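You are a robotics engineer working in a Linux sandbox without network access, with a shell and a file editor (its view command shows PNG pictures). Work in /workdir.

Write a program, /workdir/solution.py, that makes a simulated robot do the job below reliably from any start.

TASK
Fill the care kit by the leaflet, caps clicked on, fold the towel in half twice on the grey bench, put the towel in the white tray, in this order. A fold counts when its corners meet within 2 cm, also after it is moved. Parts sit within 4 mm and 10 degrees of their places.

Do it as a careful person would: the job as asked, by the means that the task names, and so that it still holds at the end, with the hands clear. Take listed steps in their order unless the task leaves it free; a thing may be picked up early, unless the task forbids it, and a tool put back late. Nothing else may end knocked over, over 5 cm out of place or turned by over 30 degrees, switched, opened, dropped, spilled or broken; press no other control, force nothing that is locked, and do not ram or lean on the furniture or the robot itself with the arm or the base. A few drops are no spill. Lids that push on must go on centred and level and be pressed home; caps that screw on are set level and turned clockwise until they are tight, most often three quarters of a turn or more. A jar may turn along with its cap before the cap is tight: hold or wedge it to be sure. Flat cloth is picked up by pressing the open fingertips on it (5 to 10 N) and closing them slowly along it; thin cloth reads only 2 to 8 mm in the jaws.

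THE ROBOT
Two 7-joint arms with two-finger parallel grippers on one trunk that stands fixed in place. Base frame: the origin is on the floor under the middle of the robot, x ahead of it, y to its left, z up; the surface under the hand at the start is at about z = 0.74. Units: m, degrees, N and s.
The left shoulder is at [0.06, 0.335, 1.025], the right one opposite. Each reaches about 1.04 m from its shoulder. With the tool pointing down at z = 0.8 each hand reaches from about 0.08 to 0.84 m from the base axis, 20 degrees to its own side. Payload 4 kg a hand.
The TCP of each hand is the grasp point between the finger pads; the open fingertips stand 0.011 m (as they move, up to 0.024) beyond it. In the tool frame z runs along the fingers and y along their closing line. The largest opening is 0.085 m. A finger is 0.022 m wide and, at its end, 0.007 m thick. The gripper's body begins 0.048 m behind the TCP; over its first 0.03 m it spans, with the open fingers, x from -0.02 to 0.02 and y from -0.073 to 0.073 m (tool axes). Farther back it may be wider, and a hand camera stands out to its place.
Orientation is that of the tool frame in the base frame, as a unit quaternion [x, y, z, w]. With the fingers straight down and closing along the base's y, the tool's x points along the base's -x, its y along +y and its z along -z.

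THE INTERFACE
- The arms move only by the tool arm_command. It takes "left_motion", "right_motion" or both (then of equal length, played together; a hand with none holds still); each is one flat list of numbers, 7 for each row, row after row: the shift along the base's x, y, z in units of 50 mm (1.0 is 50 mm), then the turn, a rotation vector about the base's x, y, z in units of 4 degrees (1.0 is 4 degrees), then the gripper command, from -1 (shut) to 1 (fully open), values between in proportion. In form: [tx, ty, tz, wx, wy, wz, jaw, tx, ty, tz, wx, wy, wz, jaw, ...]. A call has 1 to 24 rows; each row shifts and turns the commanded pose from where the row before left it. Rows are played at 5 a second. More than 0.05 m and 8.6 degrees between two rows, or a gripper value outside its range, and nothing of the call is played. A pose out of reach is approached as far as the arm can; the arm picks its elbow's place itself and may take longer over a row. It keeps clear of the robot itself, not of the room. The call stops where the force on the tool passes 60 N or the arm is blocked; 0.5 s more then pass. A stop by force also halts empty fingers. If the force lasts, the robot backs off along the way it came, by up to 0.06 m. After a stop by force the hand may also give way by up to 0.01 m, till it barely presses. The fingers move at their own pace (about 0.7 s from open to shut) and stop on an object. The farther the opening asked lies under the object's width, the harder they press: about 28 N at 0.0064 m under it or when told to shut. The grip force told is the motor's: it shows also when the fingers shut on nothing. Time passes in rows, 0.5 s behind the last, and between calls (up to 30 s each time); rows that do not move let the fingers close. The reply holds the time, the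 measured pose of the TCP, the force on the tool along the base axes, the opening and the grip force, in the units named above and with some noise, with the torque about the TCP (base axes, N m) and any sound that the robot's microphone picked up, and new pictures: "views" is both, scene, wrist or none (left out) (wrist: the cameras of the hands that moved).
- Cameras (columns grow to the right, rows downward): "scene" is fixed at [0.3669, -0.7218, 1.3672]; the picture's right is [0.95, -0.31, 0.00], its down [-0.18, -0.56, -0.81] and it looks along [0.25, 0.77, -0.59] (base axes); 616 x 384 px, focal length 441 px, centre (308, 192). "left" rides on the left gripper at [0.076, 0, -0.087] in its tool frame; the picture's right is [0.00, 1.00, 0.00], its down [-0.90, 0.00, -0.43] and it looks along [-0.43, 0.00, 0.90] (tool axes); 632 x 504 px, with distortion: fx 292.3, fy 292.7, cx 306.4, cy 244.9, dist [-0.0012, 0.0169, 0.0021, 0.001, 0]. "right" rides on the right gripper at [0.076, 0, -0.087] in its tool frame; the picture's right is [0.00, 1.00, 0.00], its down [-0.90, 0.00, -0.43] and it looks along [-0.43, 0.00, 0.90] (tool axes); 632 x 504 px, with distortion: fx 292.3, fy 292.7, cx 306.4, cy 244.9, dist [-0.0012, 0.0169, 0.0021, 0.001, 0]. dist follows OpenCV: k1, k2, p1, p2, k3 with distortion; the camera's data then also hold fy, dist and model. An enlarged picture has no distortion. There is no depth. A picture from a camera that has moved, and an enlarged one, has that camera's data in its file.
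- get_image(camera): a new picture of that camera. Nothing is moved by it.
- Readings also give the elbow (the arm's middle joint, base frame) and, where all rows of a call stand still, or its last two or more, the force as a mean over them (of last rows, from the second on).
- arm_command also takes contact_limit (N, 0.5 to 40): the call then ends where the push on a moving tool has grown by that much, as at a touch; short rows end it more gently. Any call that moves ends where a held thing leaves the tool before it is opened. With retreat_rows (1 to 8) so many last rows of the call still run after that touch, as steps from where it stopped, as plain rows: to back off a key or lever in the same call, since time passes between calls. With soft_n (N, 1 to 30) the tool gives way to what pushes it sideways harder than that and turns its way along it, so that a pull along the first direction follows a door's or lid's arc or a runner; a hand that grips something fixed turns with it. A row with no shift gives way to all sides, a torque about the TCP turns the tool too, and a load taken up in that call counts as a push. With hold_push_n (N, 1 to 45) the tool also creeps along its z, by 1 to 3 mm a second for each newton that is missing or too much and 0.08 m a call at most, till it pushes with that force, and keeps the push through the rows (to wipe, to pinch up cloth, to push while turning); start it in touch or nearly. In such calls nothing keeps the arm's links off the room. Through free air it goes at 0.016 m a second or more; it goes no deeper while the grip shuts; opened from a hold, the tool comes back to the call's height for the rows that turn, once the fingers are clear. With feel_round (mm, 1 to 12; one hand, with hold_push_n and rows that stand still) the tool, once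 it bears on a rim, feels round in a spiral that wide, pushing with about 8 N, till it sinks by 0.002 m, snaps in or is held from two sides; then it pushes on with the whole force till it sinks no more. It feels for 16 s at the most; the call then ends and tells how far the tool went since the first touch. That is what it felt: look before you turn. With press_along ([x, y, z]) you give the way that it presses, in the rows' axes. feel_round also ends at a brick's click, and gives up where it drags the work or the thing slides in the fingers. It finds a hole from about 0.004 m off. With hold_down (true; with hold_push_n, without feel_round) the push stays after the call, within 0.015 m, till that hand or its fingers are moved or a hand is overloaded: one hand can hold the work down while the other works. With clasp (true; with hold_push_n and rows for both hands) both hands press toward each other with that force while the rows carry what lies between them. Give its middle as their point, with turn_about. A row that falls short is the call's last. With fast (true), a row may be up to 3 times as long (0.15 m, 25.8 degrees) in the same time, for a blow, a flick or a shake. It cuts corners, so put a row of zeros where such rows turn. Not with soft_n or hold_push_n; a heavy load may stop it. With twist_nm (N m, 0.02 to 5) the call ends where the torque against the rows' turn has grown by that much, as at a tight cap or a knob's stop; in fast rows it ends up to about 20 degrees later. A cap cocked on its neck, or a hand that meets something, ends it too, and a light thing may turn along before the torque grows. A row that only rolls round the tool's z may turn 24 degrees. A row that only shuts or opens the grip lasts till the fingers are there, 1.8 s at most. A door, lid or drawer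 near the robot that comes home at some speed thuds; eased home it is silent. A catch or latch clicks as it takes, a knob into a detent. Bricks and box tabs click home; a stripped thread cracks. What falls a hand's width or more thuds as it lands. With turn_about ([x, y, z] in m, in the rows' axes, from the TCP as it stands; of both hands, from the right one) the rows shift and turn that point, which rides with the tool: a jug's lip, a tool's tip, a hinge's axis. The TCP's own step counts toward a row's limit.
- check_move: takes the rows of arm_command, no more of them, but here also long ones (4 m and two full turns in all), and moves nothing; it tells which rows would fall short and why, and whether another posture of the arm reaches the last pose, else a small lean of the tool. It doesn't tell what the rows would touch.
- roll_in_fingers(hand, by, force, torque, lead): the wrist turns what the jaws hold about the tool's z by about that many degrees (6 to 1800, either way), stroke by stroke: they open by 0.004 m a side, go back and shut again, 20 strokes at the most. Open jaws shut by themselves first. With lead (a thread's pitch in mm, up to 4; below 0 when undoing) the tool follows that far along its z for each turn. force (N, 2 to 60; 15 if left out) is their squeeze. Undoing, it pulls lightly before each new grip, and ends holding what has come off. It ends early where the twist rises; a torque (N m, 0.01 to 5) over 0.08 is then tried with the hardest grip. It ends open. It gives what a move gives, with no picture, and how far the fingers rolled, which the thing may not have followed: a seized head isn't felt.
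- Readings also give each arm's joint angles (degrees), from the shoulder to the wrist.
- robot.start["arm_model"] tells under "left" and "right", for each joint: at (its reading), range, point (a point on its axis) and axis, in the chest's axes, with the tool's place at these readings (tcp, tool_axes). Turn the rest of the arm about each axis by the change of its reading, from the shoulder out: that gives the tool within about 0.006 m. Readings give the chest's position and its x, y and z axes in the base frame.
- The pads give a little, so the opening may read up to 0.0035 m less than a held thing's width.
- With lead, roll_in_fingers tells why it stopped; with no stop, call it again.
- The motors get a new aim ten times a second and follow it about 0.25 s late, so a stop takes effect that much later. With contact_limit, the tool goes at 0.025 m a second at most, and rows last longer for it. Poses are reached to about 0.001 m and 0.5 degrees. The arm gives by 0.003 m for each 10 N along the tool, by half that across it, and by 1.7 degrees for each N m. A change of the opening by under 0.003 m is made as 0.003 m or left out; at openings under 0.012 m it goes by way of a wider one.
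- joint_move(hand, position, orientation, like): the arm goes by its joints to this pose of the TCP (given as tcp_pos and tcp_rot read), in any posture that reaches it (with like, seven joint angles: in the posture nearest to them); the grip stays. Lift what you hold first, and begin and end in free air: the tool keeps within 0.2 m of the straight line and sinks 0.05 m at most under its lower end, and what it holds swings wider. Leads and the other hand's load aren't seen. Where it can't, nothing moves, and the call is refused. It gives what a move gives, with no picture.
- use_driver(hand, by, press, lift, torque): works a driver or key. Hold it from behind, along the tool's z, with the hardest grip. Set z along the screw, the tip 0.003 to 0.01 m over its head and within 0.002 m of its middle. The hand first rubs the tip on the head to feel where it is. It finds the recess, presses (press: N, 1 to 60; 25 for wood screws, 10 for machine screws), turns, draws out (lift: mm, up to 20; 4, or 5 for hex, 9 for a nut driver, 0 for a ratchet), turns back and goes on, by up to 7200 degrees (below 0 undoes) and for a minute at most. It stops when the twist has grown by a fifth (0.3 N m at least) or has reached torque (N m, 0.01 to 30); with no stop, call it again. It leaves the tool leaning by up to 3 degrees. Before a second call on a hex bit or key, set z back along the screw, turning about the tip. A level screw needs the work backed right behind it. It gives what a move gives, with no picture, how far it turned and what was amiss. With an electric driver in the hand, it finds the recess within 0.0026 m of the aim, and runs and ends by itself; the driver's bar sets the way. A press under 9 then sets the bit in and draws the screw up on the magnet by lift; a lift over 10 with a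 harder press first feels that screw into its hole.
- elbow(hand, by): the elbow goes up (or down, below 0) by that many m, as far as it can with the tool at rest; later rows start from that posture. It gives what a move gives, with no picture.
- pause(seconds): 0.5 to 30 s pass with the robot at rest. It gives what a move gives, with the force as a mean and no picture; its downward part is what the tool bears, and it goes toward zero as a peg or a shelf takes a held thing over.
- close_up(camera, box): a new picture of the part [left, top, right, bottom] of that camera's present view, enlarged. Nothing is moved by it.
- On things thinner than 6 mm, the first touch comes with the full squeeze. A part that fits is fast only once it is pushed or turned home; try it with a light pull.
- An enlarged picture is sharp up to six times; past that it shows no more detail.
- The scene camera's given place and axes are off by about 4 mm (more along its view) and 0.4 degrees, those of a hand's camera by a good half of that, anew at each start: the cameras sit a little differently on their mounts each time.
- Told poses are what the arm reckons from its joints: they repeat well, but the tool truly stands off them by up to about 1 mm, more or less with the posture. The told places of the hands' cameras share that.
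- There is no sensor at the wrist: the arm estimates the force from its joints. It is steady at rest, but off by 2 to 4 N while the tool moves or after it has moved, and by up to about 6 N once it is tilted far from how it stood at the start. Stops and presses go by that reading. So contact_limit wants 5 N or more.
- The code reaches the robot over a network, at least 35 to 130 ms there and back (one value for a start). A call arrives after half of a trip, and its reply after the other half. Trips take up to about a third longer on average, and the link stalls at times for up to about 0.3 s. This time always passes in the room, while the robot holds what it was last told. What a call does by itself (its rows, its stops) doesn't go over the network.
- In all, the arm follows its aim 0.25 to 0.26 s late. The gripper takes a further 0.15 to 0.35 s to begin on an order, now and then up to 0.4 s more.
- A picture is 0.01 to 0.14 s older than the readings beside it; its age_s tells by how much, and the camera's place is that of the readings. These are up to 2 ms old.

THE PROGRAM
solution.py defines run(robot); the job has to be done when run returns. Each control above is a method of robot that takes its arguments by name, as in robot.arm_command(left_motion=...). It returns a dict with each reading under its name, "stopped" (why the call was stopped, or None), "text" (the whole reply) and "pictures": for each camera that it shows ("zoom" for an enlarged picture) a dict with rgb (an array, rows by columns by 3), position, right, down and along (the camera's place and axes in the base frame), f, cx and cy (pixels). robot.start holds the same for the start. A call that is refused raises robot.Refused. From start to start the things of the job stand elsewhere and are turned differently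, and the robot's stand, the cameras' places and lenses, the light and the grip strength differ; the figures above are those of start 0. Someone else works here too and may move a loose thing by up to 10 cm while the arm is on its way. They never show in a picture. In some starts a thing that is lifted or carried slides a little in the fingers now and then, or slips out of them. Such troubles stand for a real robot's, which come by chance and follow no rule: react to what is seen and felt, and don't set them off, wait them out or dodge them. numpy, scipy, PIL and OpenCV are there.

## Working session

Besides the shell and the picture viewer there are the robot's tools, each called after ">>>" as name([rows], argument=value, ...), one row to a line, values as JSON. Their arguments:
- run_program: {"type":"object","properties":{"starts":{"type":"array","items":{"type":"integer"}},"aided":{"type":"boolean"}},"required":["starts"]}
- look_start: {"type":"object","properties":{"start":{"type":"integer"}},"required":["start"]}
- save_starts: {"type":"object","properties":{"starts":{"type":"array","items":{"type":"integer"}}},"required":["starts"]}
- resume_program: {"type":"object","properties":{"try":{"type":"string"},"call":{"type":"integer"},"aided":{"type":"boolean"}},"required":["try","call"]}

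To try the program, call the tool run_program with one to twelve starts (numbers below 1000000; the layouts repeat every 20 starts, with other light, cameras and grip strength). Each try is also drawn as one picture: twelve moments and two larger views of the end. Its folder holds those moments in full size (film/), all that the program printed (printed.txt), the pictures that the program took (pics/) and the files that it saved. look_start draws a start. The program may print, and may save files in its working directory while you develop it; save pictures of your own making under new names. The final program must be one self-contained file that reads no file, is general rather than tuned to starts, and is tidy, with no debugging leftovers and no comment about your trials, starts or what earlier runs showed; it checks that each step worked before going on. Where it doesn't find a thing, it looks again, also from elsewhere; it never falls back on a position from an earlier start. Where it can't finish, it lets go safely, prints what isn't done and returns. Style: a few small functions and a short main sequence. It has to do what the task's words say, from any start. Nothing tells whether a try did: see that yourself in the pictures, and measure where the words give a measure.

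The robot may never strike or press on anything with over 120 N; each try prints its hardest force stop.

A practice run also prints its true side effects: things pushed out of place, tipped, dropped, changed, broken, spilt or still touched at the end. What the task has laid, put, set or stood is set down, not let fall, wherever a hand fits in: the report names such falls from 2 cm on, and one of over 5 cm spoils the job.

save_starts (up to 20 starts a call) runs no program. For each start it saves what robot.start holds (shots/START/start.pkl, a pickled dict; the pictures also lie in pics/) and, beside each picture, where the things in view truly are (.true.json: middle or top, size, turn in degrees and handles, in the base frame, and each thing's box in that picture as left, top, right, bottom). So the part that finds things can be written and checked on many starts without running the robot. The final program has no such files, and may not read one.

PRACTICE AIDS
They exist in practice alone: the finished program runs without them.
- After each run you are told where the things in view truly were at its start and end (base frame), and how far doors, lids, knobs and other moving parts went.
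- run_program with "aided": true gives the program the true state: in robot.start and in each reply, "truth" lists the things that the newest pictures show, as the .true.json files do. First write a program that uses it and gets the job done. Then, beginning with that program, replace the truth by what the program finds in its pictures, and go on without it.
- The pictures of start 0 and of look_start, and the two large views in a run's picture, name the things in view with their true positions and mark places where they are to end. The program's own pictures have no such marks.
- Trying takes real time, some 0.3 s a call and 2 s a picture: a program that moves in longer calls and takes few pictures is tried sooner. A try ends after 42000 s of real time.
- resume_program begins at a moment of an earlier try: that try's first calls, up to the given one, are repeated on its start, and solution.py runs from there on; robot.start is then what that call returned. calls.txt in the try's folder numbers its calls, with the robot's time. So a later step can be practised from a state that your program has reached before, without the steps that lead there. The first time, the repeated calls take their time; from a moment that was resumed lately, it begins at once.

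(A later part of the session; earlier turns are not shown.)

```bash
cd /workdir && head -c 29000 src/d_fold.py
```

```text
class Pinches:
    """Both hands upright on a line of the towel. The line's angle is the bearing from the right hand to the left."""
    length = TOWEL_SIDE - BITE

    def __init__(self, centre, angle, span, end_centre):
        self.span, self.turn, self.room = span, {}, 0.155
        for hand in HANDS:
            ends = [(a, easy_yaw(hand, self.point(hand, c, a))) for c, a in ((centre, angle), (end_centre, 90))]
            twist = {turn: max(abs(a + turn - easy) for a, easy in ends) for turn in range(-360, 541, 180)}
            outward = [turn for turn in twist if (turn % 360 == 180) == (hand == "left") and twist[turn] < 140]
            turn = min(outward or twist, key=twist.get)
            self.turn[hand] = min([turn + skew for skew in (0, 15, -15, 30, -30, 45, -45)], key=lambda t: max(
                18, np.linalg.norm(level_pose(hand, self.point(hand, centre, angle), 0.0, angle + t, BITE)[4:6])))
            self.room = self.room if outward else 0.22

    def point(self, hand, centre, angle):
        return centre + SIDE[hand] * self.span / 2 * heading(angle)

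    def poses(self, centre, angle, up, opening=0.0, tilt=(0.0, 0.0)):
        """The hands lean apart as they need room."""
        apart = np.clip((self.room - self.span) * 160, 0, 18)
        return {h: level_pose(h, self.point(h, centre, angle), up, angle + turn, opening,
                              tilt - SIDE[h] * apart * heading(angle + turn) * np.sign(heading(turn)[0]))
                for h, turn in self.turn.items()}

    def hanging(self, x, y, up):
        return self.poses(np.array([x, y - 0.4 * max(0.26 - self.span, 0.0)]), 90, up, tilt=X * np.clip((x - 0.26) * 200, -20, 0))


class Faces:
    """Both hands on the corners of an edge, which they hold from the sides by its faces."""
    length = TOWEL_SIDE - AHEAD
    span = TOWEL_SIDE - 2 * DEPTH - 0.012

    def poses(self, centre, angle, up, turned):
        """The hands roll, so that the towel leaves them ahead (turned 0), downward (1) or backward (2)."""
        tilt = TILT + np.interp(turned, [0.0, 1.0, 1.5], [0, 10, -5])
        return {h: easy_face_pose(h, centre + SIDE[h] * self.span / 2 * heading(angle), up, angle - 90, tilt, 80 * turned, 8 * turned)
                for h in HANDS}

    def hanging(self, x, y, up):
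        return self.poses(np.array([x, y]), 90, up, 1.0)


def laying_way(centre, diagonal):
    """Poses of the right hand, which holds the folded towel by its corners, from over a place in the tray till it lies there."""
    end = centre - (DIAGONAL / 2 - STRADDLE) * heading(diagonal)
    return [{"right": level_pose("right", end + along * heading(diagonal), FLOOR_Z - BENCH_Z + up, diagonal + 180)}
            for along, up in ((0.16, 0.3), (0.19, 0.195), (0.165, 0.172), (0.115, 0.135), (0.06, 0.085), (0.02, 0.035), (0.0, 0.003))]


class Towel:
    def __init__(self, arms):
        self.arms = arms
        self.front = self.left = self.spot = None

    # ------------------------------------------------------------ looking

    def view(self, target, distance, yaw, lean=9.0, off_axis=16.5, outward=None, **others):
        """The left hand's picture of a place on the bench."""
        p = within_reach("left", view_pose("left", at_height(target, BENCH_Z), distance, yaw, lean, off_axis), outward)
        self.arms.move({"left": p, **others}, step=0.05, rest=1, views="wrist")
        return self.arms.seen("left")

    def survey_bench(self):
        """Measure the bench's front and left edges, and the left camera's mounting."""
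        for target, yaw in (((0.42, 0.28), 270), ((0.35, 0.25), 180), ((0.45, 0.5), 270), ((0.45, 0.1), 270)):
            pictures = [self.view(target, 0.52, yaw)]
            guess = find_bench(pictures[0])
            if guess is None:
                continue
            pictures += [self.view(guess[:2] + place, 0.26, yaw, 0, 20, X)
                         for place, yaw in (((0.14, -0.05), 270), ((0.07, -0.1), 180), ((0.14, -0.06), 90))]
            corner, mount, share = fit_edges(bench_edges, [dict(p, rgb=p["rgb"][..., 2:].repeat(3, axis=2)) for p in pictures],
                                             guess, np.zeros(6), 0.012)
            print("bench", corner.round(4).tolist(), (mount * 1000).round(1), round(share, 2))
            if share > 0.6:
                self.arms.mount["left"] = mount
                self.front, self.left = from_frame(corner, [0.0, -0.15])[0], from_frame(corner, [0.12, 0.0])[1]
                self.spot = np.array([np.clip(0.36, self.front + 0.035, self.front + 0.085) + TOWEL_SIDE / 2, self.left - 0.17])
                return
        raise Failed("the bench's edges were not found")

    def park(self, y):
        """The right hand's waiting pose. A twisted arm is lifted and brought there at once."""
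        arms, p = self.arms, pose([0.48, y, BENCH_Z + 0.28], 205)
        if arms.twisted("right"):
            here = arms.pose["right"]
            arms.go("right", within_reach("right", changed(here, -0.04 * np.r_[Y, 0.0], z=max(here[2], BENCH_Z + 0.22), opening=OPEN)), step=0.05)
            arms.untwist("right", p)
        return p

    def shape(self, picture, centre, half):
        """Outline and area of the towel round a place. Beyond the bench's edges, the floor is of a warm colour too."""
        plan = Plan(centre, half, 0.001, BENCH_Z + 0.003)
        on_bench = (plan.points[..., 0] > self.front + 0.003) & (plan.points[..., 1] < self.left - 0.003)
        return outline(plan, plan.draw(picture, warmth(picture)) > np.where(on_bench, 0.45, 0.85))

    def shape_below(self, place, distance):
        """The towel's outline round a place, seen from straight above."""
        points = self.shape(self.view(place, distance, 270, 0, 20, X), place, 0.7 * distance)[0]
        self.note("find")
        if points is None:
            raise Spoilt("the towel is not where it should be")
        return points

    def look(self, centre, room=0.0):
        """Outline and area of the towel, seen from above."""
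        yaw = min((180, 270), key=lambda y: abs(y - self.arms.pose["left"][3]))
        picture = self.view(centre, 0.45, yaw, right=self.park(min(centre[1] - 0.38, -0.25) - room))
        self.arms.untwist("right")
        return self.shape(picture, centre, 0.35)

    def locate(self):
        """The towel's outline and area from right above it. It is looked for where it is laid out, then round about."""
        for place in self.spot + [(0.0, -0.02), (0.0, -0.25), (0.2, 0.0), (-0.15, 0.0)]:
            points, area = self.look(place)
            if area > 0.004:
                middle = points.mean(axis=0)
                return self.look(middle) if np.linalg.norm(middle - place) > 0.08 else (points, area)
        raise Failed("the towel was not found on the bench")

    def find(self, corner, reach):
        """The corner as it is seen from straight above."""
        tip = tip_near(self.shape_below(corner.point(0.02, 0.02), 0.24), corner.place, heading(corner.angle - SIDE[corner.hand] * 45), reach)
        if tip is None:
            raise Spoilt("a corner is not where it should be")
        return Corner(corner.hand, tip.place, wrap(bearing(tip.inward) + SIDE[corner.hand] * 45))

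    # ------------------------------------------------------------ handling cloth

    def sweep(self, poses, opening, sides):
        """Work the fingers slowly to an opening while one fingertip of each hand keeps its place."""
        paths, steps = {}, int(max(abs(opening - p[6]) for p in poses.values()) / 0.007) + 1
        for h, p in poses.items():
            gaps = p[6] + np.clip(np.arange(-1, steps + 2) / steps, 0, 1) * (opening - p[6])
            sway = 0.0006 * rotation(p).apply([1.0, 0.0, 0.0])
            paths[h] = [changed(opened(p, gaps[k], sides[h]), sway * (k % 2), opening=gaps[k + 1]) for k in range(steps + 2)]
        if self.arms.play(paths):
            self.arms.move({h: path[-1] for h, path in paths.items()}, rest=2)

    def press(self, poses, force):
        """Set the fingertips down. Returns the poses in which they press with that force."""
        arms = self.arms
        arms.move({h: changed(p, 0.025 * UP) for h, p in poses.items()}, step=0.025, rest=2)
        free = {h: arms.force(h)[2] for h in poses}
        poses = {h: changed(p, -(0.001 + 0.0003 * force) * UP) for h, p in poses.items()}
        arms.move({h: changed(p, 0.012 * UP) for h, p in poses.items()}, poses, step=0.02, rest=2)
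        return {h: changed(p, np.clip((arms.force(h)[2] - free[h] - force) * 0.0003, -0.003, 0.006) * UP) for h, p in poses.items()}

    def glide(self, *goals, speed=0.02, rest=0, **options):
        """Move through the goals with a gentle start and stop, so that the towel does not swing."""
        hands = list(goals[0])
        nodes = np.array([[self.arms.pose[h] for h in hands]] + [[goal[h] for h in hands] for goal in goals])
        spans = np.abs(np.diff(nodes, axis=0))
        cost = np.maximum(np.linalg.norm(spans[..., :3], axis=-1) / speed,
                          (spans[..., 3] + np.linalg.norm(spans[..., 4:6], axis=-1)) / 8).max(axis=1)
        run = np.r_[0, np.cumsum(cost + 1e-6)]
        pace = np.r_[np.convolve(np.ones(int(np.ceil(run[-1]))), np.ones(4) / 4), np.zeros(rest)]
        reached = np.cumsum(pace) / pace.sum() * run[-1]
        return self.arms.play({h: [np.array([np.interp(r, run, column) for column in nodes[:, k].T]) for r in reached]
                               for k, h in enumerate(hands)}, **options)

    def gripping(self, hand):
        return self.arms.pose[hand][6] == 0.0 and self.arms.width(hand) > 0.0005

    def carry(self, *goals, **options):
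        """Glide with the towel in every hand that moves."""
        why = self.glide(*goals, **options)
        if why or not all(map(self.gripping, goals[0])):
            raise Spoilt(why or "the towel is not in the fingers")

    def let_go(self, hands, opening):
        """Open the fingers, draw them back and go up."""
        arms = self.arms
        arms.move({h: changed(arms.pose[h], opening=opening) for h in hands}, rest=1)
        back = {h: changed(arms.pose[h], -0.05 * rotation(arms.pose[h]).apply(UP)) for h in hands}
        arms.move(back, {h: within_reach(h, changed(p, 0.05 * UP)) for h, p in back.items()}, step=0.025)

    def withdraw(self, uppers, way=0.035, rise=0.003):
        """Lift the upper fingers, which are on these sides, and draw the lower ones out from under the towel."""
        arms = self.arms
        self.sweep({h: arms.pose[h] for h in uppers}, 0.018, {h: -side for h, side in uppers.items()})
        back = {h: within_reach(h, changed(arms.pose[h], at_height(-way * unit(arms.pose[h][4:6]), rise))) for h in uppers}
        arms.move(back, step=0.012)
        arms.move({h: within_reach(h, changed(p, 0.08 * UP)) for h, p in back.items()}, rest=1)
        self.note("off")

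    def put_down(self):
        """Let go of the towel, in the middle of the free part of the bench if the hands hold it up, and go up."""
        arms = self.arms
        shut = [h for h in HANDS if arms.pose[h][6] == 0.0]
        ends = [fingertip(arms.pose[h]) for h in shut if self.gripping(h)]
        if any(end[2] > BENCH_Z + 0.04 for end in ends):
            middle = np.mean(ends, axis=0)
            shift = at_height(self.spot - middle[:2], 0.0)
            self.glide(*[{h: within_reach(h, changed(arms.pose[h], step)) for h in shut} for step in (
                0.04 * UP, shift - 0.06 * np.r_[X, 0.0] + 0.04 * UP, shift + np.r_[0.06 * X, BENCH_Z + 0.05 - middle[2]])], speed=0.03)
        if shut:
            self.let_go(shut, 0.05)

    def push(self, stops, force):
        """Set the left hand's open fingertips on the towel and take it through the stops, each a dict of poses by hand."""
        arms, start = self.arms, stops[0]["left"]
        arms.go("left", changed(start, 0.1 * UP), step=0.05)
        arms.untwist("left")
        sunk = self.press({"left": start}, force)["left"][:3] - start[:3]
        self.glide(*[dict(stop, left=changed(stop["left"], sunk)) for stop in stops], speed=0.015)
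        arms.go("left", changed(stops[-1]["left"], 0.02 * UP), changed(stops[-1]["left"], 0.08 * UP), step=0.03)
        self.note("slid")

    def at_edge(self, x, out, up, opening, tilt=FLAT):
        """The left hand, held nearly flat, with the end of its lower pad so far out from the bench's left edge."""
        return face_pose("left", np.array([x, self.left + out]), up, 0.0, opening, tilt)

    def shut_left(self, x, layers):
        """Slide the left hand's lower finger along the bench's edge and shut. If what it gets is not as thick as so many layers,
        it lets go again. Returns whether it holds them."""
        arms = self.arms
        arms.go("left", self.at_edge(x, LIP, 0.001, arms.pose["left"][6]), step=0.012, rest=1)
        self.note("under")
        self.sweep({"left": arms.pose["left"]}, 0.0, {"left": -1.0})
        arms.go("left", arms.pose["left"], rest=1)
        self.note("gripped")
        if THICKNESS[layers][0] < arms.width("left") < THICKNESS[layers][1]:
            return True
        self.sweep({"left": arms.pose["left"]}, 0.03, {"left": -1.0})
        arms.go("left", *[self.at_edge(x, out, up, 0.07, tilt) for out, up, tilt in CLEAR_OF_EDGE[::-1]], step=0.025)
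        return False

    def take_left(self, x, layers):
        """Get a finger under what sticks out over the left edge, well beyond the corner, which may droop, and grip at x."""
        *clear, low, level = [self.at_edge(x + PLOUGH, out, up, 0.07, tilt) for out, up, tilt in CLEAR_OF_EDGE + ((LIP, -0.033, FLAT), (LIP, 0.001, FLAT))]
        self.arms.go("left", *clear, step=0.04)
        self.arms.go("left", low, level, step=0.012)
        return self.shut_left(x, layers)

    def take_over_edge(self, corner, layers, follow=None):
        """Pull the near left corner out over the bench's left edge and take all its layers by their faces.
        A right hand that holds the towel follows by the pose that follow gives. Returns the corner's place."""
        end = Corner("left", np.array([max(corner.place[0], 0.31, self.front + 0.05), self.left + OVERHANG]), 0.0)
        for _ in range(3):
            stops = [{"left": pad_pose(c, layers)} for c in (corner, end)]
            if follow:
                stops[0]["right"], stops[1]["right"] = self.arms.pose["right"], follow(end)
            self.push(stops, 6.0)
            points = self.shape_below(end.point(0.02, 0.035), 0.24)
            x = points[np.abs(points[:, 1] - self.left + 0.012) < 0.012, 0].min(initial=end.place[0])
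            y = points[np.abs(points[:, 0] - x - 0.035) < 0.035, 1].max(initial=-9.0)
            print("   edge", round(x - end.place[0], 3), "overhang", round(y - self.left, 3))
            if y < self.left - 0.08 or abs(x - end.place[0]) > 0.05:
                break
            if 0.011 < y - self.left < 0.04 and self.take_left(x + self.ahead(layers), layers):
                return np.array([x, end.place[1]])
            corner = Corner("left", np.array([x, y + 0.006]), 0.0)
        raise Spoilt("the left hand did not get the towel's edge")

    def ahead(self, layers):
        return AHEAD

    def uncurl(self, x, tilt=-5):
        """Bend the edge that the left hand holds upward, against a crease that would make the corner stand up after the fold."""
        roll = [{"left": self.at_edge(x, LIP, up, 0.0, t)} for up, t in np.linspace((0.001, FLAT), (0.006, tilt), 6)]
        self.carry(*roll[1:], *roll[::-1])
        self.note("uncurled")

    def take_right(self, corner):
        """The left hand pinches the right side edge up. The right hand looks at the corner that then hangs free
        from two sides, and shuts on it."""
        arms, yaw = self.arms, 270 + corner.angle
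        pinch = touch_pose(corner.point(0.07 + BITE / 2, 0.028), PLY, yaw, (0.0, 0.0), BITE)
        lifted = touch_pose(corner.point(0.065, 0.028), 0.095, yaw, -35 * heading(corner.angle + 90), 0.0)
        tip = at_height(corner.point(0.03, -0.017), BENCH_Z + 0.035)

        def round_tip(back, *shifts):
            p = face_pose("right", tip, 0.0, corner.angle, 0.0, 55, -65, back)
            return [changed(p, tip + rotation(p).apply(np.add([AHEAD, 0.0, DEPTH], shift)) - fingertip(p), opening=0.07) for shift in shifts]

        wait, *views = eased("right", lambda back: round_tip(back, (0.03, 0.0, -0.13), (-0.01, 0.025, -0.07), (-0.01, -0.025, -0.07)))
        arms.move({"left": changed(pinch, 0.08 * UP), "right": wait}, step=0.05)
        self.sweep(self.press({"left": pinch}, PRESS), 0.0, {"left": -1.0})
        self.carry({"left": lifted})
        pictures, pixels = [], []
        for view in views:
            arms.go("right", view, step=0.025, rest=2, views="wrist")
            self.note("flank")
            wide = arms.seen("right")
            pictures.append(arms.close_up("right", wide, tip, 0.055))
            pixels.append(lowest_point(pictures[-1], bench_colour(wide), tip, 0.05))
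        expected, (tip, miss) = tip, triangulate(pictures, pixels, tip)
        print("   flank", ((tip - expected) * 1000).round().tolist(), round(miss * 1000, 1))
        self.note("tip", tip)
        if miss > 0.004 or np.linalg.norm(tip - expected) > 0.05 or tip[2] < BENCH_Z + 0.01:
            raise Spoilt("no corner hangs from the left hand")
        before, grip = eased("right", lambda back: round_tip(back, (0.0, 0.0, -0.05), (0.0, 0.0, 0.0)))
        arms.go("right", before, grip, step=0.015, rest=1, contact_limit=15)
        arms.go("right", changed(grip, opening=0.0), rest=1)
        self.note("rightgrip")
        self.let_go(["left"], 0.04)
        self.carry({"right": easy_face_pose("right", corner.point(AHEAD - 0.01, DEPTH + 0.01), 0.022, corner.angle)})

    # ------------------------------------------------------------ spreading

    def raised(self, hold, centre, angle):
        """The way up from two pinches to where the towel hangs free."""
        top = np.array([self.front + 0.08, self.spot[1]])
        return [hold.poses(centre + share * (top - centre), angle + share * (90 - angle), up)
                for share, up in ((0.3, 0.16), (0.65, 0.26))] + [hold.hanging(*top, hold.length + 0.047)]

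    def approach(self, hold, centre, angle):
        """The way to just above two pinches."""
        poses = hold.poses(centre, angle, 0.1, BITE)
        return {h: within_reach(h, changed(p, at_height(0.03 * SIDE[h] * heading(angle), 0.08))) for h, p in poses.items()}, poses

    def choose_grip(self, options, skip):
        """The best pair of tips that the hands can take and lay out, after skipping so many."""
        usable = []
        for worth, grip in options[:12]:
            centre, angle, span, _ = grip.line()
            hold = Pinches(centre, angle, span, self.spot)
            ok = self.arms.reaches(*self.approach(hold, centre, angle), hold.poses(centre, angle, 0.0, BITE), *self.raised(hold, centre, angle))
            print("option", round(worth, 2), (centre * 1000).round().tolist(), round(angle), round(span, 3), hold.turn, ok)
            usable += [(grip, hold)] * ok
            if len(usable) > skip:
                break
        if not usable:
            raise Failed("the towel shows no edge that the hands can take")
        return usable[-1]

    def comb(self, hold):
        """Pull the hanging towel taut between the hands, and draw it onto the bench over the front edge."""
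        arms, y, top = self.arms, self.spot[1], hold.length + 0.047
        self.note("lifted")
        before = hold.span - np.linalg.norm(fingertip(arms.pose["left"]) - fingertip(arms.pose["right"]))
        hold.span += 0.12
        arms.move(hold.hanging(self.front + 0.08, y, top), step=0.005, contact_limit=5)
        hold.span = before + np.linalg.norm(fingertip(arms.pose["left"]) - fingertip(arms.pose["right"])) - 0.005
        print("span", round(hold.span, 3))
        self.carry(hold.hanging(self.front + 0.06, y, top))
        self.carry(*[hold.hanging(self.front + x, y, up) for x, up in ((-0.035, top - 0.02), (-0.035, top - 0.11), (0.12, 0.09))],
                   hold.hanging(self.spot[0] - TOWEL_SIDE / 2 + hold.length - 0.015, y, 0.055), rest=1)
        self.note("drawn")

    def lay_out(self, grip, hold):
        """Pinch the towel up by two tips, comb it and let go. The inner fingers keep their place as they shut."""
        arms = self.arms
        above, near = self.approach(hold, *grip.line()[:2])
        arms.move(above, step=0.05)
        for hand in HANDS:
            arms.untwist(hand)
        arms.move(near, step=0.05, rest=2, views="wrist")
        grip.ends = {h: t.quality > 0.1 and tip_near(self.shape(arms.seen(h), t.place, 0.16)[0], t.place, t.inward, 0.015) or t
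                     for h, t in grip.ends.items()}
        centre, angle, hold.span, inward = grip.line()
        poses = self.press(hold.poses(centre, angle, PLY / 2, BITE, inward * np.degrees(PLY / BITE)), PRESS)
        self.note("pressed")
        self.sweep(poses, 0.0, {h: np.round(rotation(p).apply([0.0, 1.0, 0.0])[:2] @ inward * 0.7) for h, p in poses.items()})
        self.note("shut")
        hold.span -= 0.008
        self.carry(hold.poses(centre + inward * BITE / 2, angle, 0.04), speed=0.02)
        self.carry(*self.raised(hold, centre, angle), speed=0.04)
        self.comb(hold)
        self.glide(hold.hanging(arms.pose["left"][0] + 0.02, self.spot[1], 0.005), rest=1)
        self.let_go(HANDS, 0.06)

    def spread(self):
        """Lay the towel out till its near corners are clean. Returns them."""
        best, stalled, combed = 0.0, 0, False
        for _ in range(4):
            points, area = self.locate()
            self.note(f"look area {area:.4f}")
            best, stalled = max(best, area), 0 if area > best + 0.003 or area > 0.078 else stalled + 1
            found = [t for t in tips(points) if t.place[0] > self.front + 0.003 and t.place[1] < self.left - 0.003]
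            print([((t.place * 1000).round().tolist(), round(t.angle), round(float(t.quality), 2)) for t in found if t.angle < 125])
            corners = near_corners(points, found)
            if corners and area > 0.052:
                return corners
            try:
                self.lay_out(*self.choose_grip(ranked(points, found, combed), stalled // 2 % 2))
                combed = True
            except Spoilt as trouble:
                print("SPOILT", trouble)
                self.put_down()
                combed = False
        raise Failed("the towel could not be spread out")

    # ------------------------------------------------------------ folding

    def take_edge(self, left, right):
        """Take the near corners by their faces, the right one first, and lift the towel."""
        arms, hold = self.arms, Faces()
        self.take_right(self.find(right, 0.03))
        self.note("right off")
        self.take_over_edge(self.find(left, 0.1), 1, lambda end: easy_face_pose("right", end.point(AHEAD, 0.262), 0.022, 0.0))
        self.note("left off")
        ends = [fingertip(arms.pose[h])[:2] for h in HANDS]
        centre, angle, top = np.mean(ends, axis=0), bearing(ends[0] - ends[1]), np.array([self.front + 0.08, self.spot[1]])
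        self.carry({h: changed(arms.pose[h], 0.015 * UP) for h in HANDS}, hold.poses(centre, angle, 0.04, 0.0))
        self.note("held")
        self.carry(*[hold.poses(centre + share * (top - centre), angle + share * (90 - angle), up, turned)
                     for share, up, turned in ((0.3, 0.16, 0.8), (1.0, hold.length + 0.047, 1.0))], speed=0.04)
        return hold

    def first_fold(self, hold, again=False):
        """Draw the towel onto the bench and lay its far edge, which the hands hold, onto the near one. If its corners
        are not clean, it is laid back. The hands stop short by what the corners creep on when they are let go."""
        arms, radius = self.arms, TOWEL_SIDE / 2 - AHEAD
        self.comb(hold)
        near = {h: fingertip(arms.pose[h])[:2] + (0.045 - hold.length) * X + SIDE[h] * 0.02 * Y for h in HANDS}
        uneven = (hold.span + 0.005 + 2 * DEPTH - TOWEL_SIDE) / 2

        def arc(turn):
            left, right = near["left"] + 0.008 * X, near["right"] - 0.007 * X
            along, ahead = unit(left - right), AHEAD + radius * (1 + heading(turn)[0])
            return hold.poses((left + right) / 2 - ahead * across(along) + uneven * along, bearing(along),
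                              0.011 + 0.7 * radius * heading(turn)[1], np.interp(turn, [8, 45, 75, 170], [1.5, 1.0, 1.0, 0.0]))

        for turns, reach in (((45, 60, 75, 90, 105), 0.09), ((120, 140), 0.04)):
            self.carry(*map(arc, turns), rest=1, views="wrist")
            self.note("arc")
            seen = {h: outermost(self.shape(arms.seen(h), near[h], 0.16)[0], Corner(h, near[h], 0.0), reach) for h in HANDS}
            near = {h: place for h, (place, _) in seen.items()}
            self.note("near", seen)
        if max(gap for _, gap in seen.values()) > 0.013 or not 0.272 < np.linalg.norm(near["left"] - near["right"]) < 0.31 \
                or abs(uneven) > 0.008 or again:
            self.carry(*map(arc, (120, 90, 60, 45, 25, 8)), speed=0.03)
            raise Spoilt("the corners are not clean")
        self.carry(arc(155), arc(168), arc(180), speed=0.012, rest=1)
        self.note("landed")
        self.withdraw(SIDE)

    def second_fold(self):
        """Pull the left end over the bench's edge, grip its middle and lay it onto the right end. Returns the corners there."""
        arms = self.arms
        points, area = self.look(self.spot - 0.075 * X, 0.3)
        corners = quad(points)
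        self.note("FOLD1")
        print("quad", (corners * 1000).round().tolist(), np.round(cv2.minAreaRect((points * 1000).astype(np.float32))[1]), round(area, 4))
        angle = bearing(corners[0] - corners[1]) - 90
        end = self.take_over_edge(Corner("left", self.find(Corner("left", corners[0], angle), 0.03).place, angle), 2)
        self.to_middle(end)
        self.note("left off")
        start, near = fingertip(arms.pose["left"])[:2], end - TOWEL_SIDE * Y + 0.012 * Y

        def arc(turn):
            angle, share = bearing(end - near) - 90, (1 - heading(turn)[0]) / 2
            goal = Corner("right", near, angle).point(MIDDLE - 0.002, end[1] - start[1] + 0.008)
            return {"left": face_pose("left", start + share * (goal - start), 0.014 + 0.1 * heading(turn)[1], angle * turn / 180, 0.0,
                                      np.clip(90 - turn, -40, FLAT))}

        self.carry(*map(arc, range(15, 106, 15)), rest=1, views="wrist")
        self.note("arc2")
        seen = tip_near(self.shape(arms.seen("left"), near, 0.16)[0], near, unit(X + Y), 0.06)
        near = seen.place if seen else near
        self.note("stack", near)
        self.carry(*map(arc, range(120, 181, 15)), speed=0.015, rest=1)
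        self.note("over")
        self.withdraw({"left": -1.0})
        return Corner("right", near, bearing(end - near) - 90)

    def to_middle(self, end):
        self.uncurl(end[0] + AHEAD)
        self.sweep({"left": self.arms.pose["left"]}, 0.028, {"left": -1.0})
        if not self.shut_left(end[0] + MIDDLE, 2):
            raise Spoilt("the left hand did not get the towel's end")

    # ------------------------------------------------------------ stowing

    def pat(self, xy, floor, yaw):
        """Press the folded towel flat at a place with the right hand's shut fingertips."""
        p = level_pose("right", xy, floor + 4 * PLY, yaw)
        self.arms.go("right", changed(p, 0.06 * UP), step=0.05)
        self.press({"right": p}, 12.0)
        self.arms.go("right", changed(p, 0.02 * UP), changed(p, 0.06 * UP), step=0.03, rest=1)
        self.note("patted")

    def pick_folded(self, corners):
        """The right hand presses the four corners flat, and shuts across them so that they rise in one pleat."""
        arms = self.arms
        corners = self.find(corners, 0.04)
        self.note("FOLD2")
        diagonal, yaw = heading(corners.angle + 45), corners.angle + 225
        arms.go("left", pose([0.42, self.left + 0.12, BENCH_Z + 0.3], 240), step=0.05)
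        self.pat(corners.place + 0.016 * diagonal, 0.0, yaw)
        grip = level_pose("right", corners.place + STRADDLE * diagonal, 0.0, yaw, OPEN)
        arms.go("right", changed(grip, 0.06 * UP))
        self.sweep(self.press({"right": grip}, 5.0), 0.0, {"right": 0.0})
        self.note("straddled")
        self.carry(*[{"right": level_pose("right", corners.place + along * diagonal, up, yaw)}
                     for along, up in ((0.035, 0.03), (0.08, 0.12), (0.13, 0.2), (0.13, 0.3))], speed=0.03)
        self.note("hung")

    def lay_in(self, tray):
        """Lay the towel that hangs in the right hand into the tray's empty part, with its corners away from the foam."""
        arms, centre = self.arms, from_frame(tray, POCKET)
        easy = eas
```

```bash
cd /workdir && tail -n 32 src/d_fold.py; cat src/e_main.py; cat exp_towel12.py; cat dev.py; cat smoke_towel.py
```

```text
        corners = self.find(corners, 0.04)
        self.note("FOLD2")
        diagonal, yaw = heading(corners.angle + 45), corners.angle + 225
        arms.go("left", pose([0.42, self.left + 0.12, BENCH_Z + 0.3], 240), step=0.05)
        self.pat(corners.place + 0.016 * diagonal, 0.0, yaw)
        grip = level_pose("right", corners.place + STRADDLE * diagonal, 0.0, yaw, OPEN)
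        arms.go("right", changed(grip, 0.06 * UP))
        self.sweep(self.press({"right": grip}, 5.0), 0.0, {"right": 0.0})
        self.note("straddled")
        self.carry(*[{"right": level_pose("right", corners.place + along * diagonal, up, yaw)}
                     for along, up in ((0.035, 0.03), (0.08, 0.12), (0.13, 0.2), (0.13, 0.3))], speed=0.03)
        self.note("hung")

    def lay_in(self, tray):
        """Lay the towel that hangs in the right hand into the tray's empty part, with its corners away from the foam."""
        arms, centre = self.arms, from_frame(tray, POCKET)
        easy = easy_yaw("right", centre) - 180
        diagonal = easy + min((wrap(tray[2] + side - easy) for side in (45, 135)), key=abs)
        way = laying_way(centre, diagonal)
        self.carry(way[0], speed=0.03, rest=2)
        self.note("overtray")
        self.carry(*way[1:], speed=0.018, rest=1)
        self.note("laid")
        self.sweep({"right": arms.pose["right"]}, 0.06, {"right": 0.0})
        arms.go("right", changed(arms.pose["right"], 0.06 * UP), step=0.02, rest=1)
        self.note("freed")
        self.flatten(centre - DIAGONAL / 2 * heading(diagonal), diagonal)

    def flatten(self, corner, diagonal):
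        """Pat the pleat flat."""
        for along in (0.04, 0.016):
            self.pat(corner + along * heading(diagonal), FLOOR_Z - BENCH_Z, diagonal + 180)


# ---------------------------------------------------------------- the job

def fold_and_stow(towel, kit, undone):
    """Fold the towel twice and lay it in the tray. What goes wrong is put down and begun anew."""
    towel.survey_bench()
    for _ in range(4):
        undone[:] = STEPS[1:]
        try:
            towel.first_fold(towel.take_edge(*towel.spread()))
            corners = towel.second_fold()
            undone.pop(0)
            tray = kit.locate_tray()
            towel.pick_folded(corners)
            towel.lay_in(tray)
            return undone.clear()
        except Spoilt as trouble:
            print("Beginning anew:", trouble)
            towel.put_down()
    raise Failed("the towel went wrong again and again")


def run(robot):
    arms = Arms(robot)
    kit, towel, undone = Kit(arms), Towel(arms), list(STEPS)
    try:
        kit.fill()
        fold_and_stow(towel, kit, undone)
    except (Failed, robot.Refused) as why:
        print(f"Not done: {', '.join(undone)} ({why}).")
import sys; sys.path.insert(0,'/workdir')
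import os, sol, dev, json, pickle, glob
from sol import *
dev.install(sol)
CFG={}
def corners(self):
    t=dev.truth(self.arms.reply,'towel') or dev.PICS.get('truth')
    return np.array(t['own_corners'])
def nearest(self,p):
    c=corners(self); return c[np.linalg.norm(c-p,axis=1).argmin()]
def in_tool(p,c): return rotation(p).inv().apply(c-fingertip(p))
mm=lambda v:(np.asarray(v)*1000).round().astype(int).tolist()
# tag: (hand whose fingertips the scene camera enlarges or 'c' for the corners, hand cameras to take)
SHOTS={'lifted':('left',[]),'flank':(None,[]),'gripped':('left',[]),'FOLD1':(None,[]),'FOLD2':(None,[]),'over':(None,['left']),'look':(None,[]),'END':('c',[]),
       'overtray':('right',[]),'laid':('right',[]),'off':('c',[]),'find':(None,[]),'arc':(None,[]),'arc2':('left',[]),'uncurled':('left',[]),'straddled':('right',[]),'hung':('right',[]),
       'freed':('c',['right']),'unpinched':('c',['right']),'patted':('c',['right'])}
def note(self,tag,value=None):
    arms=self.arms; c=corners(self); arms.mount['scene']=np.zeros(6); CFG['towel']=self
    if tag=='tip': return dev.log('   flank err',mm(value-nearest(self,value)))
    if tag.endswith(' off'):
        p=arms.pose[tag.split()[0]]; d=np.linalg.norm(c-fingertip(p),axis=1)
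        return dev.log('   ',tag,[mm(in_tool(p,k)) for k in c[d<max(0.1,d.min()+1e-6)]])
    if tag=='near':
        b=c[np.argsort(c[:,2])[:2]]; b=b[np.argsort(-b[:,1])]
        return dev.log('   near err',[(mm(value[h][0]-b[k,:2]),'z',mm(b[k,2]-0.74),'gap',mm(value[h][1])) for k,h in enumerate(HANDS)],mm(np.linalg.norm(value['left'][0]-value['right'][0])))
    if tag=='stack':
        return dev.log('   stack err',[mm(value-k[:2]) for k in c[np.argsort(c[:,1])[:2]]])
    dev.note(self,tag); tag=tag.split()[0]
    if tag=='look':
        CFG.setdefault('t0',arms.reply['t'])
        if arms.reply['t']-CFG['t0']>LIMIT: raise Failed('dev time limit')
    if tag not in SHOTS: return
    who,cams=SHOTS[tag]; pics={h:p for h,p in (arms.reply.get('pictures') or {}).items() if h in HANDS}; zoom={}
    if who:
        point=c.mean(axis=0) if who=='c' else fingertip(arms.pose[who])-0.04*UP
        zoom['scene']=arms.close_up('scene',arms.robot.start['pictures']['scene'],point,0.16)
    for h in cams:
        if h not in pics: pics[h]=arms.robot.get_image(camera=h)['pictures'][h]
    n=len(glob.glob('snap_*.pkl'))
    pickle.dump(dict(tag=tag,t=arms.reply['t'],wide={h:remounted(p,arms.mount[h]) for h,p in pics.items()},zoom=zoom,corners=c,pose={h:p.copy() for h,p in arms.pose.items()}),open(f'snap_{n:02d}_{tag}.pkl','wb'))
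Towel.note=note
real_survey=Towel.survey_bench
def survey_bench(self):
    dev.log('KIT done',self.arms.reply['t'],CFG['v']); real_survey(self)
Towel.survey_bench=survey_bench
real_middle=Towel.to_middle
Towel.to_middle=lambda self,end:self.uncurl(end[0]+MIDDLE,-20) if CFG['v']=='A2' else real_middle(self,end)
Towel.ahead=lambda self,layers:MIDDLE if layers==2 and CFG['v']=='A2' else AHEAD
real_first=Towel.first_fold
def first_fold(self,hold):
    CFG['n']=CFG.get('n',0)+1; real_first(self,hold,CFG['v']=='B' and CFG['n']==1)
Towel.first_fold=first_fold
real_fill=Kit.fill
def fill(self):
    try: real_fill(self)
    except Failed as why: dev.log('KIT FAILED',why); self.rise(HOVER_Z+0.05); self.go(changed(self.arms.pose['right'],opening=OPEN))
if not os.environ.get('SMOKE'): Kit.fill=fill
real_lay_in=Towel.lay_in
def lay_in(self,tray):
    real_lay_in(self,tray); arms=self.arms; c=from_frame(tray,POCKET)
    arms.go('right',within_reach('right',changed(arms.pose['right'],z=BENCH_Z+0.17)))
    arms.go('right',within_reach('right',view_pose('right',at_height(c,BENCH_Z),0.3,arms.pose['right'][3],0,20)),rest=1,views='wrist')
    self.note('END'); dev.log('in tray',mm(to_frame(tray,corners(self))-POCKET))
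Towel.lay_in=lay_in
def run(robot):
    s=dev.start_no(); dev.watch(robot,None); dev.count_pics(robot); CFG.clear(); k=STARTS.index(s) if s in STARTS else s
    CFG.update(v=('A1','A2','B')[k%3])
    sol.run(robot)
LIMIT=200
STARTS=[140,141,142,143,144,145,146,147,149,150,151,152]
import time, json, glob, os, sys, numpy as np, cv2
T0=time.time()
LOG=open('log.txt','a') if 'runs/' in os.getcwd() else sys.stdout
def log(*a):
    print(*a,file=LOG,flush=True)
def truth(r,name,key='centre'):
    for x in r.get('truth') or []:
        if x['name']==name and key in x: return x
def note(self,tag):
    r=self.arms.reply; t=truth(r,'towel')
    log(f"{tag:10s} t{r['t']:.1f} real{time.time()-T0:.0f} stop={str(r['stopped'])[:40]}",*[f"|{h[0]} {np.round(r[h+'_tcp_pos'],3).tolist()} F{r[h+'_force']} w{r[h+'_gripper_width']*1000:.1f}" for h in('left','right')])
    if t: log('     ',(np.array(t['own_corners'])*1000-[0,0,740]).round().astype(int).tolist(),t['lies_open'],t['top_z'])
def loadpic(f):
    d=json.load(open(f[:-4]+'.json')); d={k:(np.array(v) if isinstance(v,list) else v) for k,v in d.items()}
    d['rgb']=cv2.imread(f)[:,:,::-1].copy(); return d
def start_no():
    return int(os.getcwd().split('start')[-1])
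BENCH={0:(.748,-.236),1:(.648,-.286),2:(.698,-.336),3:(.748,-.336),4:(.698,-.286),5:(.598,-.336),6:(.748,-.186),7:(.798,-.386),8:(.598,-.336),9:(.748,-.236),10:(.598,-.386),11:(.598,-.386),12:(.598,-.336),13:(.698,-.336),14:(.698,-.286),15:(.648,-.336),16:(.748,-.336),17:(.748,-.236),18:(.648,-.186),19:(.648,-.286)}
def install(sol):
    sol.print=log
    if hasattr(sol,'Towel'): sol.Towel.note=note
    if hasattr(sol,'Kit'): sol.Kit.note=kitnote
    play=sol.Arms.play
    def p(self,paths,**o):
        why=play(self,paths,**o)
        if why and 'as was asked' not in why:
            log('!!',why,{h:np.round(v[-1],3).tolist() for h,v in paths.items()}); (lambda *a: None)('!!',[l for l in self.reply['text'].split('\n') if not any(k in l for k in('chest','torque','elbow:','grip','tcp_rot'))])
        return why
    sol.Arms.play=p
def watch(robot,arms):
    """log every call with a sound, and things that moved while not held (aided only)"""
    TR={t['name']:t for t in robot.start.get('truth') or [] if 'centre' in t}; HELD={}
    cmd=robot.arm_command; JL=open('joints.jsonl','a')
    def arm_command(**k):
        r=cmd(**k)
        JL.write(json.dumps({'t':r['t'],'stop':r['stopped'],'opt':{a:b for a,b in k.items() if 'motion' not in a},'rows':max(len(v) for a,v in k.items() if 'motion' in a)//7,**{h:{'p':r[h+'_tcp_pos'],'q':r[h+'_tcp_rot'],'j':r[h+'_joint angles'],'e':r[h+'_elbow'],'f':r[h+'_force'],'w':r[h+'_gripper_width']} for h in('left','right') if h+'_motion' in k},'text':r['text'].split('\n')[:2]})+'\n'); JL.flush()
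        snd=[l for l in r['text'].split('\n') if 'heard' in l]
        if snd: log('   ',snd,r['t'])
        for t in r.get('truth') or []:
            if 'centre' not in t or t['name']=='towel': continue
            old=TR.get(t['name']); TR[t['name']]=t; n=t['name']
            rel=np.subtract(t['centre'],r['right_tcp_pos'])
            if np.linalg.norm(rel[:2])<0.012 and r['right_grip_force']>8: TR[n]=None
            elif old and np.linalg.norm(np.subtract(old['centre'],t['centre']))>0.003: log('  MOVED',n,old['centre'],t['centre'],old['yaw'],t['yaw'],t['tilt'],'t',r['t'],'tcp',r['right_tcp_pos'])
        return r
    robot.arm_command=arm_command

def kitnote(self,part,shift):
    import kd,sol
    r=self.arms.reply; a=truth(r,kd.NAMES[part.name])
    if not a: return
    if part.onto: b=np.array(truth(r,kd.NAMES[part.onto])['centre'][:2])
    else: return log('  true tilt',a['tilt'])
    R=sol.rotation(self.arms.pose['right']).inv()
    log('  aimerr',(R.apply(sol.at_height(shift[:2]-(b-a['centre'][:2]),0.))*1000).round(1)[:2].tolist(),a['tilt'])

PICS={}
def count_pics(robot):
    """keep the newest truth, so that pictures can be paired with it"""
    for name in('arm_command','get_image','close_up'):
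        def wrap(f):
            def g(**k):
                r=f(**k)
                if r.get('pictures'): PICS.update(r['pictures']); PICS['truth']=truth(r,'towel') or PICS.get('truth')
                return r
            return g
        setattr(robot,name,wrap(getattr(robot,name)))
def snap(arms,tag,hand,corner,out):
    import pickle
    n=len(glob.glob('snap_*.pkl'))
    pickle.dump(dict(tag=tag,hand=hand,corner=corner,out=out,wide=PICS[hand],zoom=PICS['zoom'],truth=truth(arms.reply,'towel')),open(f'snap_{n:02d}.pkl','wb'))
import sys; sys.path.insert(0,'/workdir'); import os, importlib, builtins
import numpy as np, fake, sol, dev
os.environ['SMOKE']='1'; ex=importlib.import_module(sys.argv[1])
from sol import *
from truth import things
play=Arms.play; worst=[]
def body(q):
    w=q[6]/2; pts=[]
    for z,x,y in((finger_length(q[6]),0.011,w+0.007),(0.0,0.011,w+0.009),(-0.02,0.014,w+0.02),(-0.035,0.018,w+0.03),(-0.05,0.02,max(w+0.03,0.05)),(-0.075,0.02,0.065),(-0.1,0.038,0.06)):
        pts+=[(a*x,b*y,z) for a in(-1,0,1) for b in(-1,1)]+([(a*x,0,z) for a in(-1,1)] if z<-0.04 else [(a*x,b*w,z) for a in(-1,1) for b in(-1,1)])
    for z in np.arange(-0.12,-0.36,-0.03): pts+=[(0.046*np.cos(a),0.046*np.sin(a),z) for a in np.arange(0,6.28,0.6)]
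    pts+=[(x,y,z) for x in(0.06,0.095) for y in(-0.025,0,0.025) for z in(-0.08,-0.12)]
    return q[:3]+rotation(q).apply(pts)
gaps={}; lows={}
def p(self,paths,**o):
    for k in range(len(next(iter(paths.values())))):
        a,b=[body(paths[h][k] if h in paths else self.pose[h]) for h in HANDS]
        d=np.linalg.norm(a[:,None]-b,axis=-1).min()
        if d<0.04 and not o.get('contact_limit'): gaps[TAG[0]]=min(gaps.get(TAG[0],1),round(float(d),3))
        bx,by=dev.BENCH[dev.start_no()%20]
        for h,c in(('l',a),('r',b)):
            c=c[(c[:,0]>bx-0.396)&(c[:,1]<by+0.6425)]
            if len(c) and c[:,2].min()<0.742: lows[TAG[0]+h]=min(lows.get(TAG[0]+h,1),round(float(c[:,2].min())-0.74,3))
    if o.get('contact_limit')==5: paths={h:v[:1] for h,v in paths.items()}
    for h,v in paths.items():
        for q in v:
            L=stretch(h,q)
            if stretch(h,q,-UPPER_ARM*UP)<0.33 and np.linalg.norm(q[4:6])>40: worst.append((TAG[0]+'^',h,round(float(stretch(h,q,-UPPER_ARM*UP)),3)))
            if L<0.255 or L>0.722: worst.append((TAG[0],h,round(float(L),3)))
    return play(self,paths,**o)
Arms.play=p; TAG=['']
sol.lowest_point=lambda p,w,place,r:project(p,place)
def rect(lo,hi):
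    lo,hi=np.array(lo),np.array(hi); plan=Plan((lo+hi)/2,0.3,0.001,0.74); return outline(plan,((plan.points[...,:2]>lo)&(plan.points[...,:2]<hi)).all(axis=-1).astype(float))
def shape(self,picture,centre,half):
    import inspect
    fn=[f.function for f in inspect.stack()[1:5]]; x=self.spot[0]-0.136; y=self.spot[1]
    if 'locate' in fn:
        self.k=getattr(self,'k',0)+1
        return rect(self.spot-[0.1,0.12],self.spot+[0.1,0.12]) if self.k==1 else rect((x,y-0.148),(x+0.28,y+0.148))
    if 'take_over_edge' in fn:
        x0=max(0.31,self.front+0.05,x)
        return rect((x0,self.left-0.27),(x0+0.15,self.left+0.027))
    if 'pick_folded' in fn: return rect((x,self.left-0.265),(x+0.148,self.left-0.117))
    if 'second_fold' in fn: return rect((x,y-0.148),(x+0.148,y+0.148)) if ('look' in fn or 'find' in fn) else rect((x,self.left-0.265),(x+0.148,self.left-0.117))
    return rect((x,y-0.148),(x+0.28,y+0.148))
Towel.shape=shape
for k in THICKNESS: THICKNESS[k]=(0,1)
real_note=Towel.note
def nt(self,tag,value=None):
    TAG[0]=tag
    if os.getcwd().endswith('start0'): real_note(self,tag,value)
Towel.note=nt
def bench(self):
    bx,by=dev.BENCH[dev.start_no()%20]; self.front,self.left=bx-0.396,by+0.6425
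    self.spot=np.array([np.clip(0.36,self.front+0.035,self.front+0.085)+TOWEL_SIDE/2,self.left-0.17])
Towel.survey_bench=bench
def fill(self): self.tray=TRAY
Kit.fill=fill; Kit.follow_tray=lambda s,p:True
for n in map(int,sys.argv[2:]):
    os.chdir('/workdir'); T=things(n); tr=T['white tray']
    for yaw in (tr['yaw'],tr['yaw']+180):
        f=np.r_[tr['centre'][:2],yaw]
        if to_frame(f,T['blue mist cap']['centre'])[1]<0: TRAY=f
    os.makedirs(f'/tmp/fake_start{n}',exist_ok=True); os.chdir(f'/tmp/fake_start{n}')
    f=fake.Fake(n); dev.LOG=open('log.txt','w'); worst.clear(); gaps.clear(); lows.clear()
    ex.run(f)
    w={}
    for tag,h,L in worst: w.setdefault((tag,h),[]).append(L)
    builtins.print(n,f.n,round(f.r['t']),{k:(min(v),max(v)) for k,v in w.items()},'GAPS',gaps,'LOW',lows,TAG)
```

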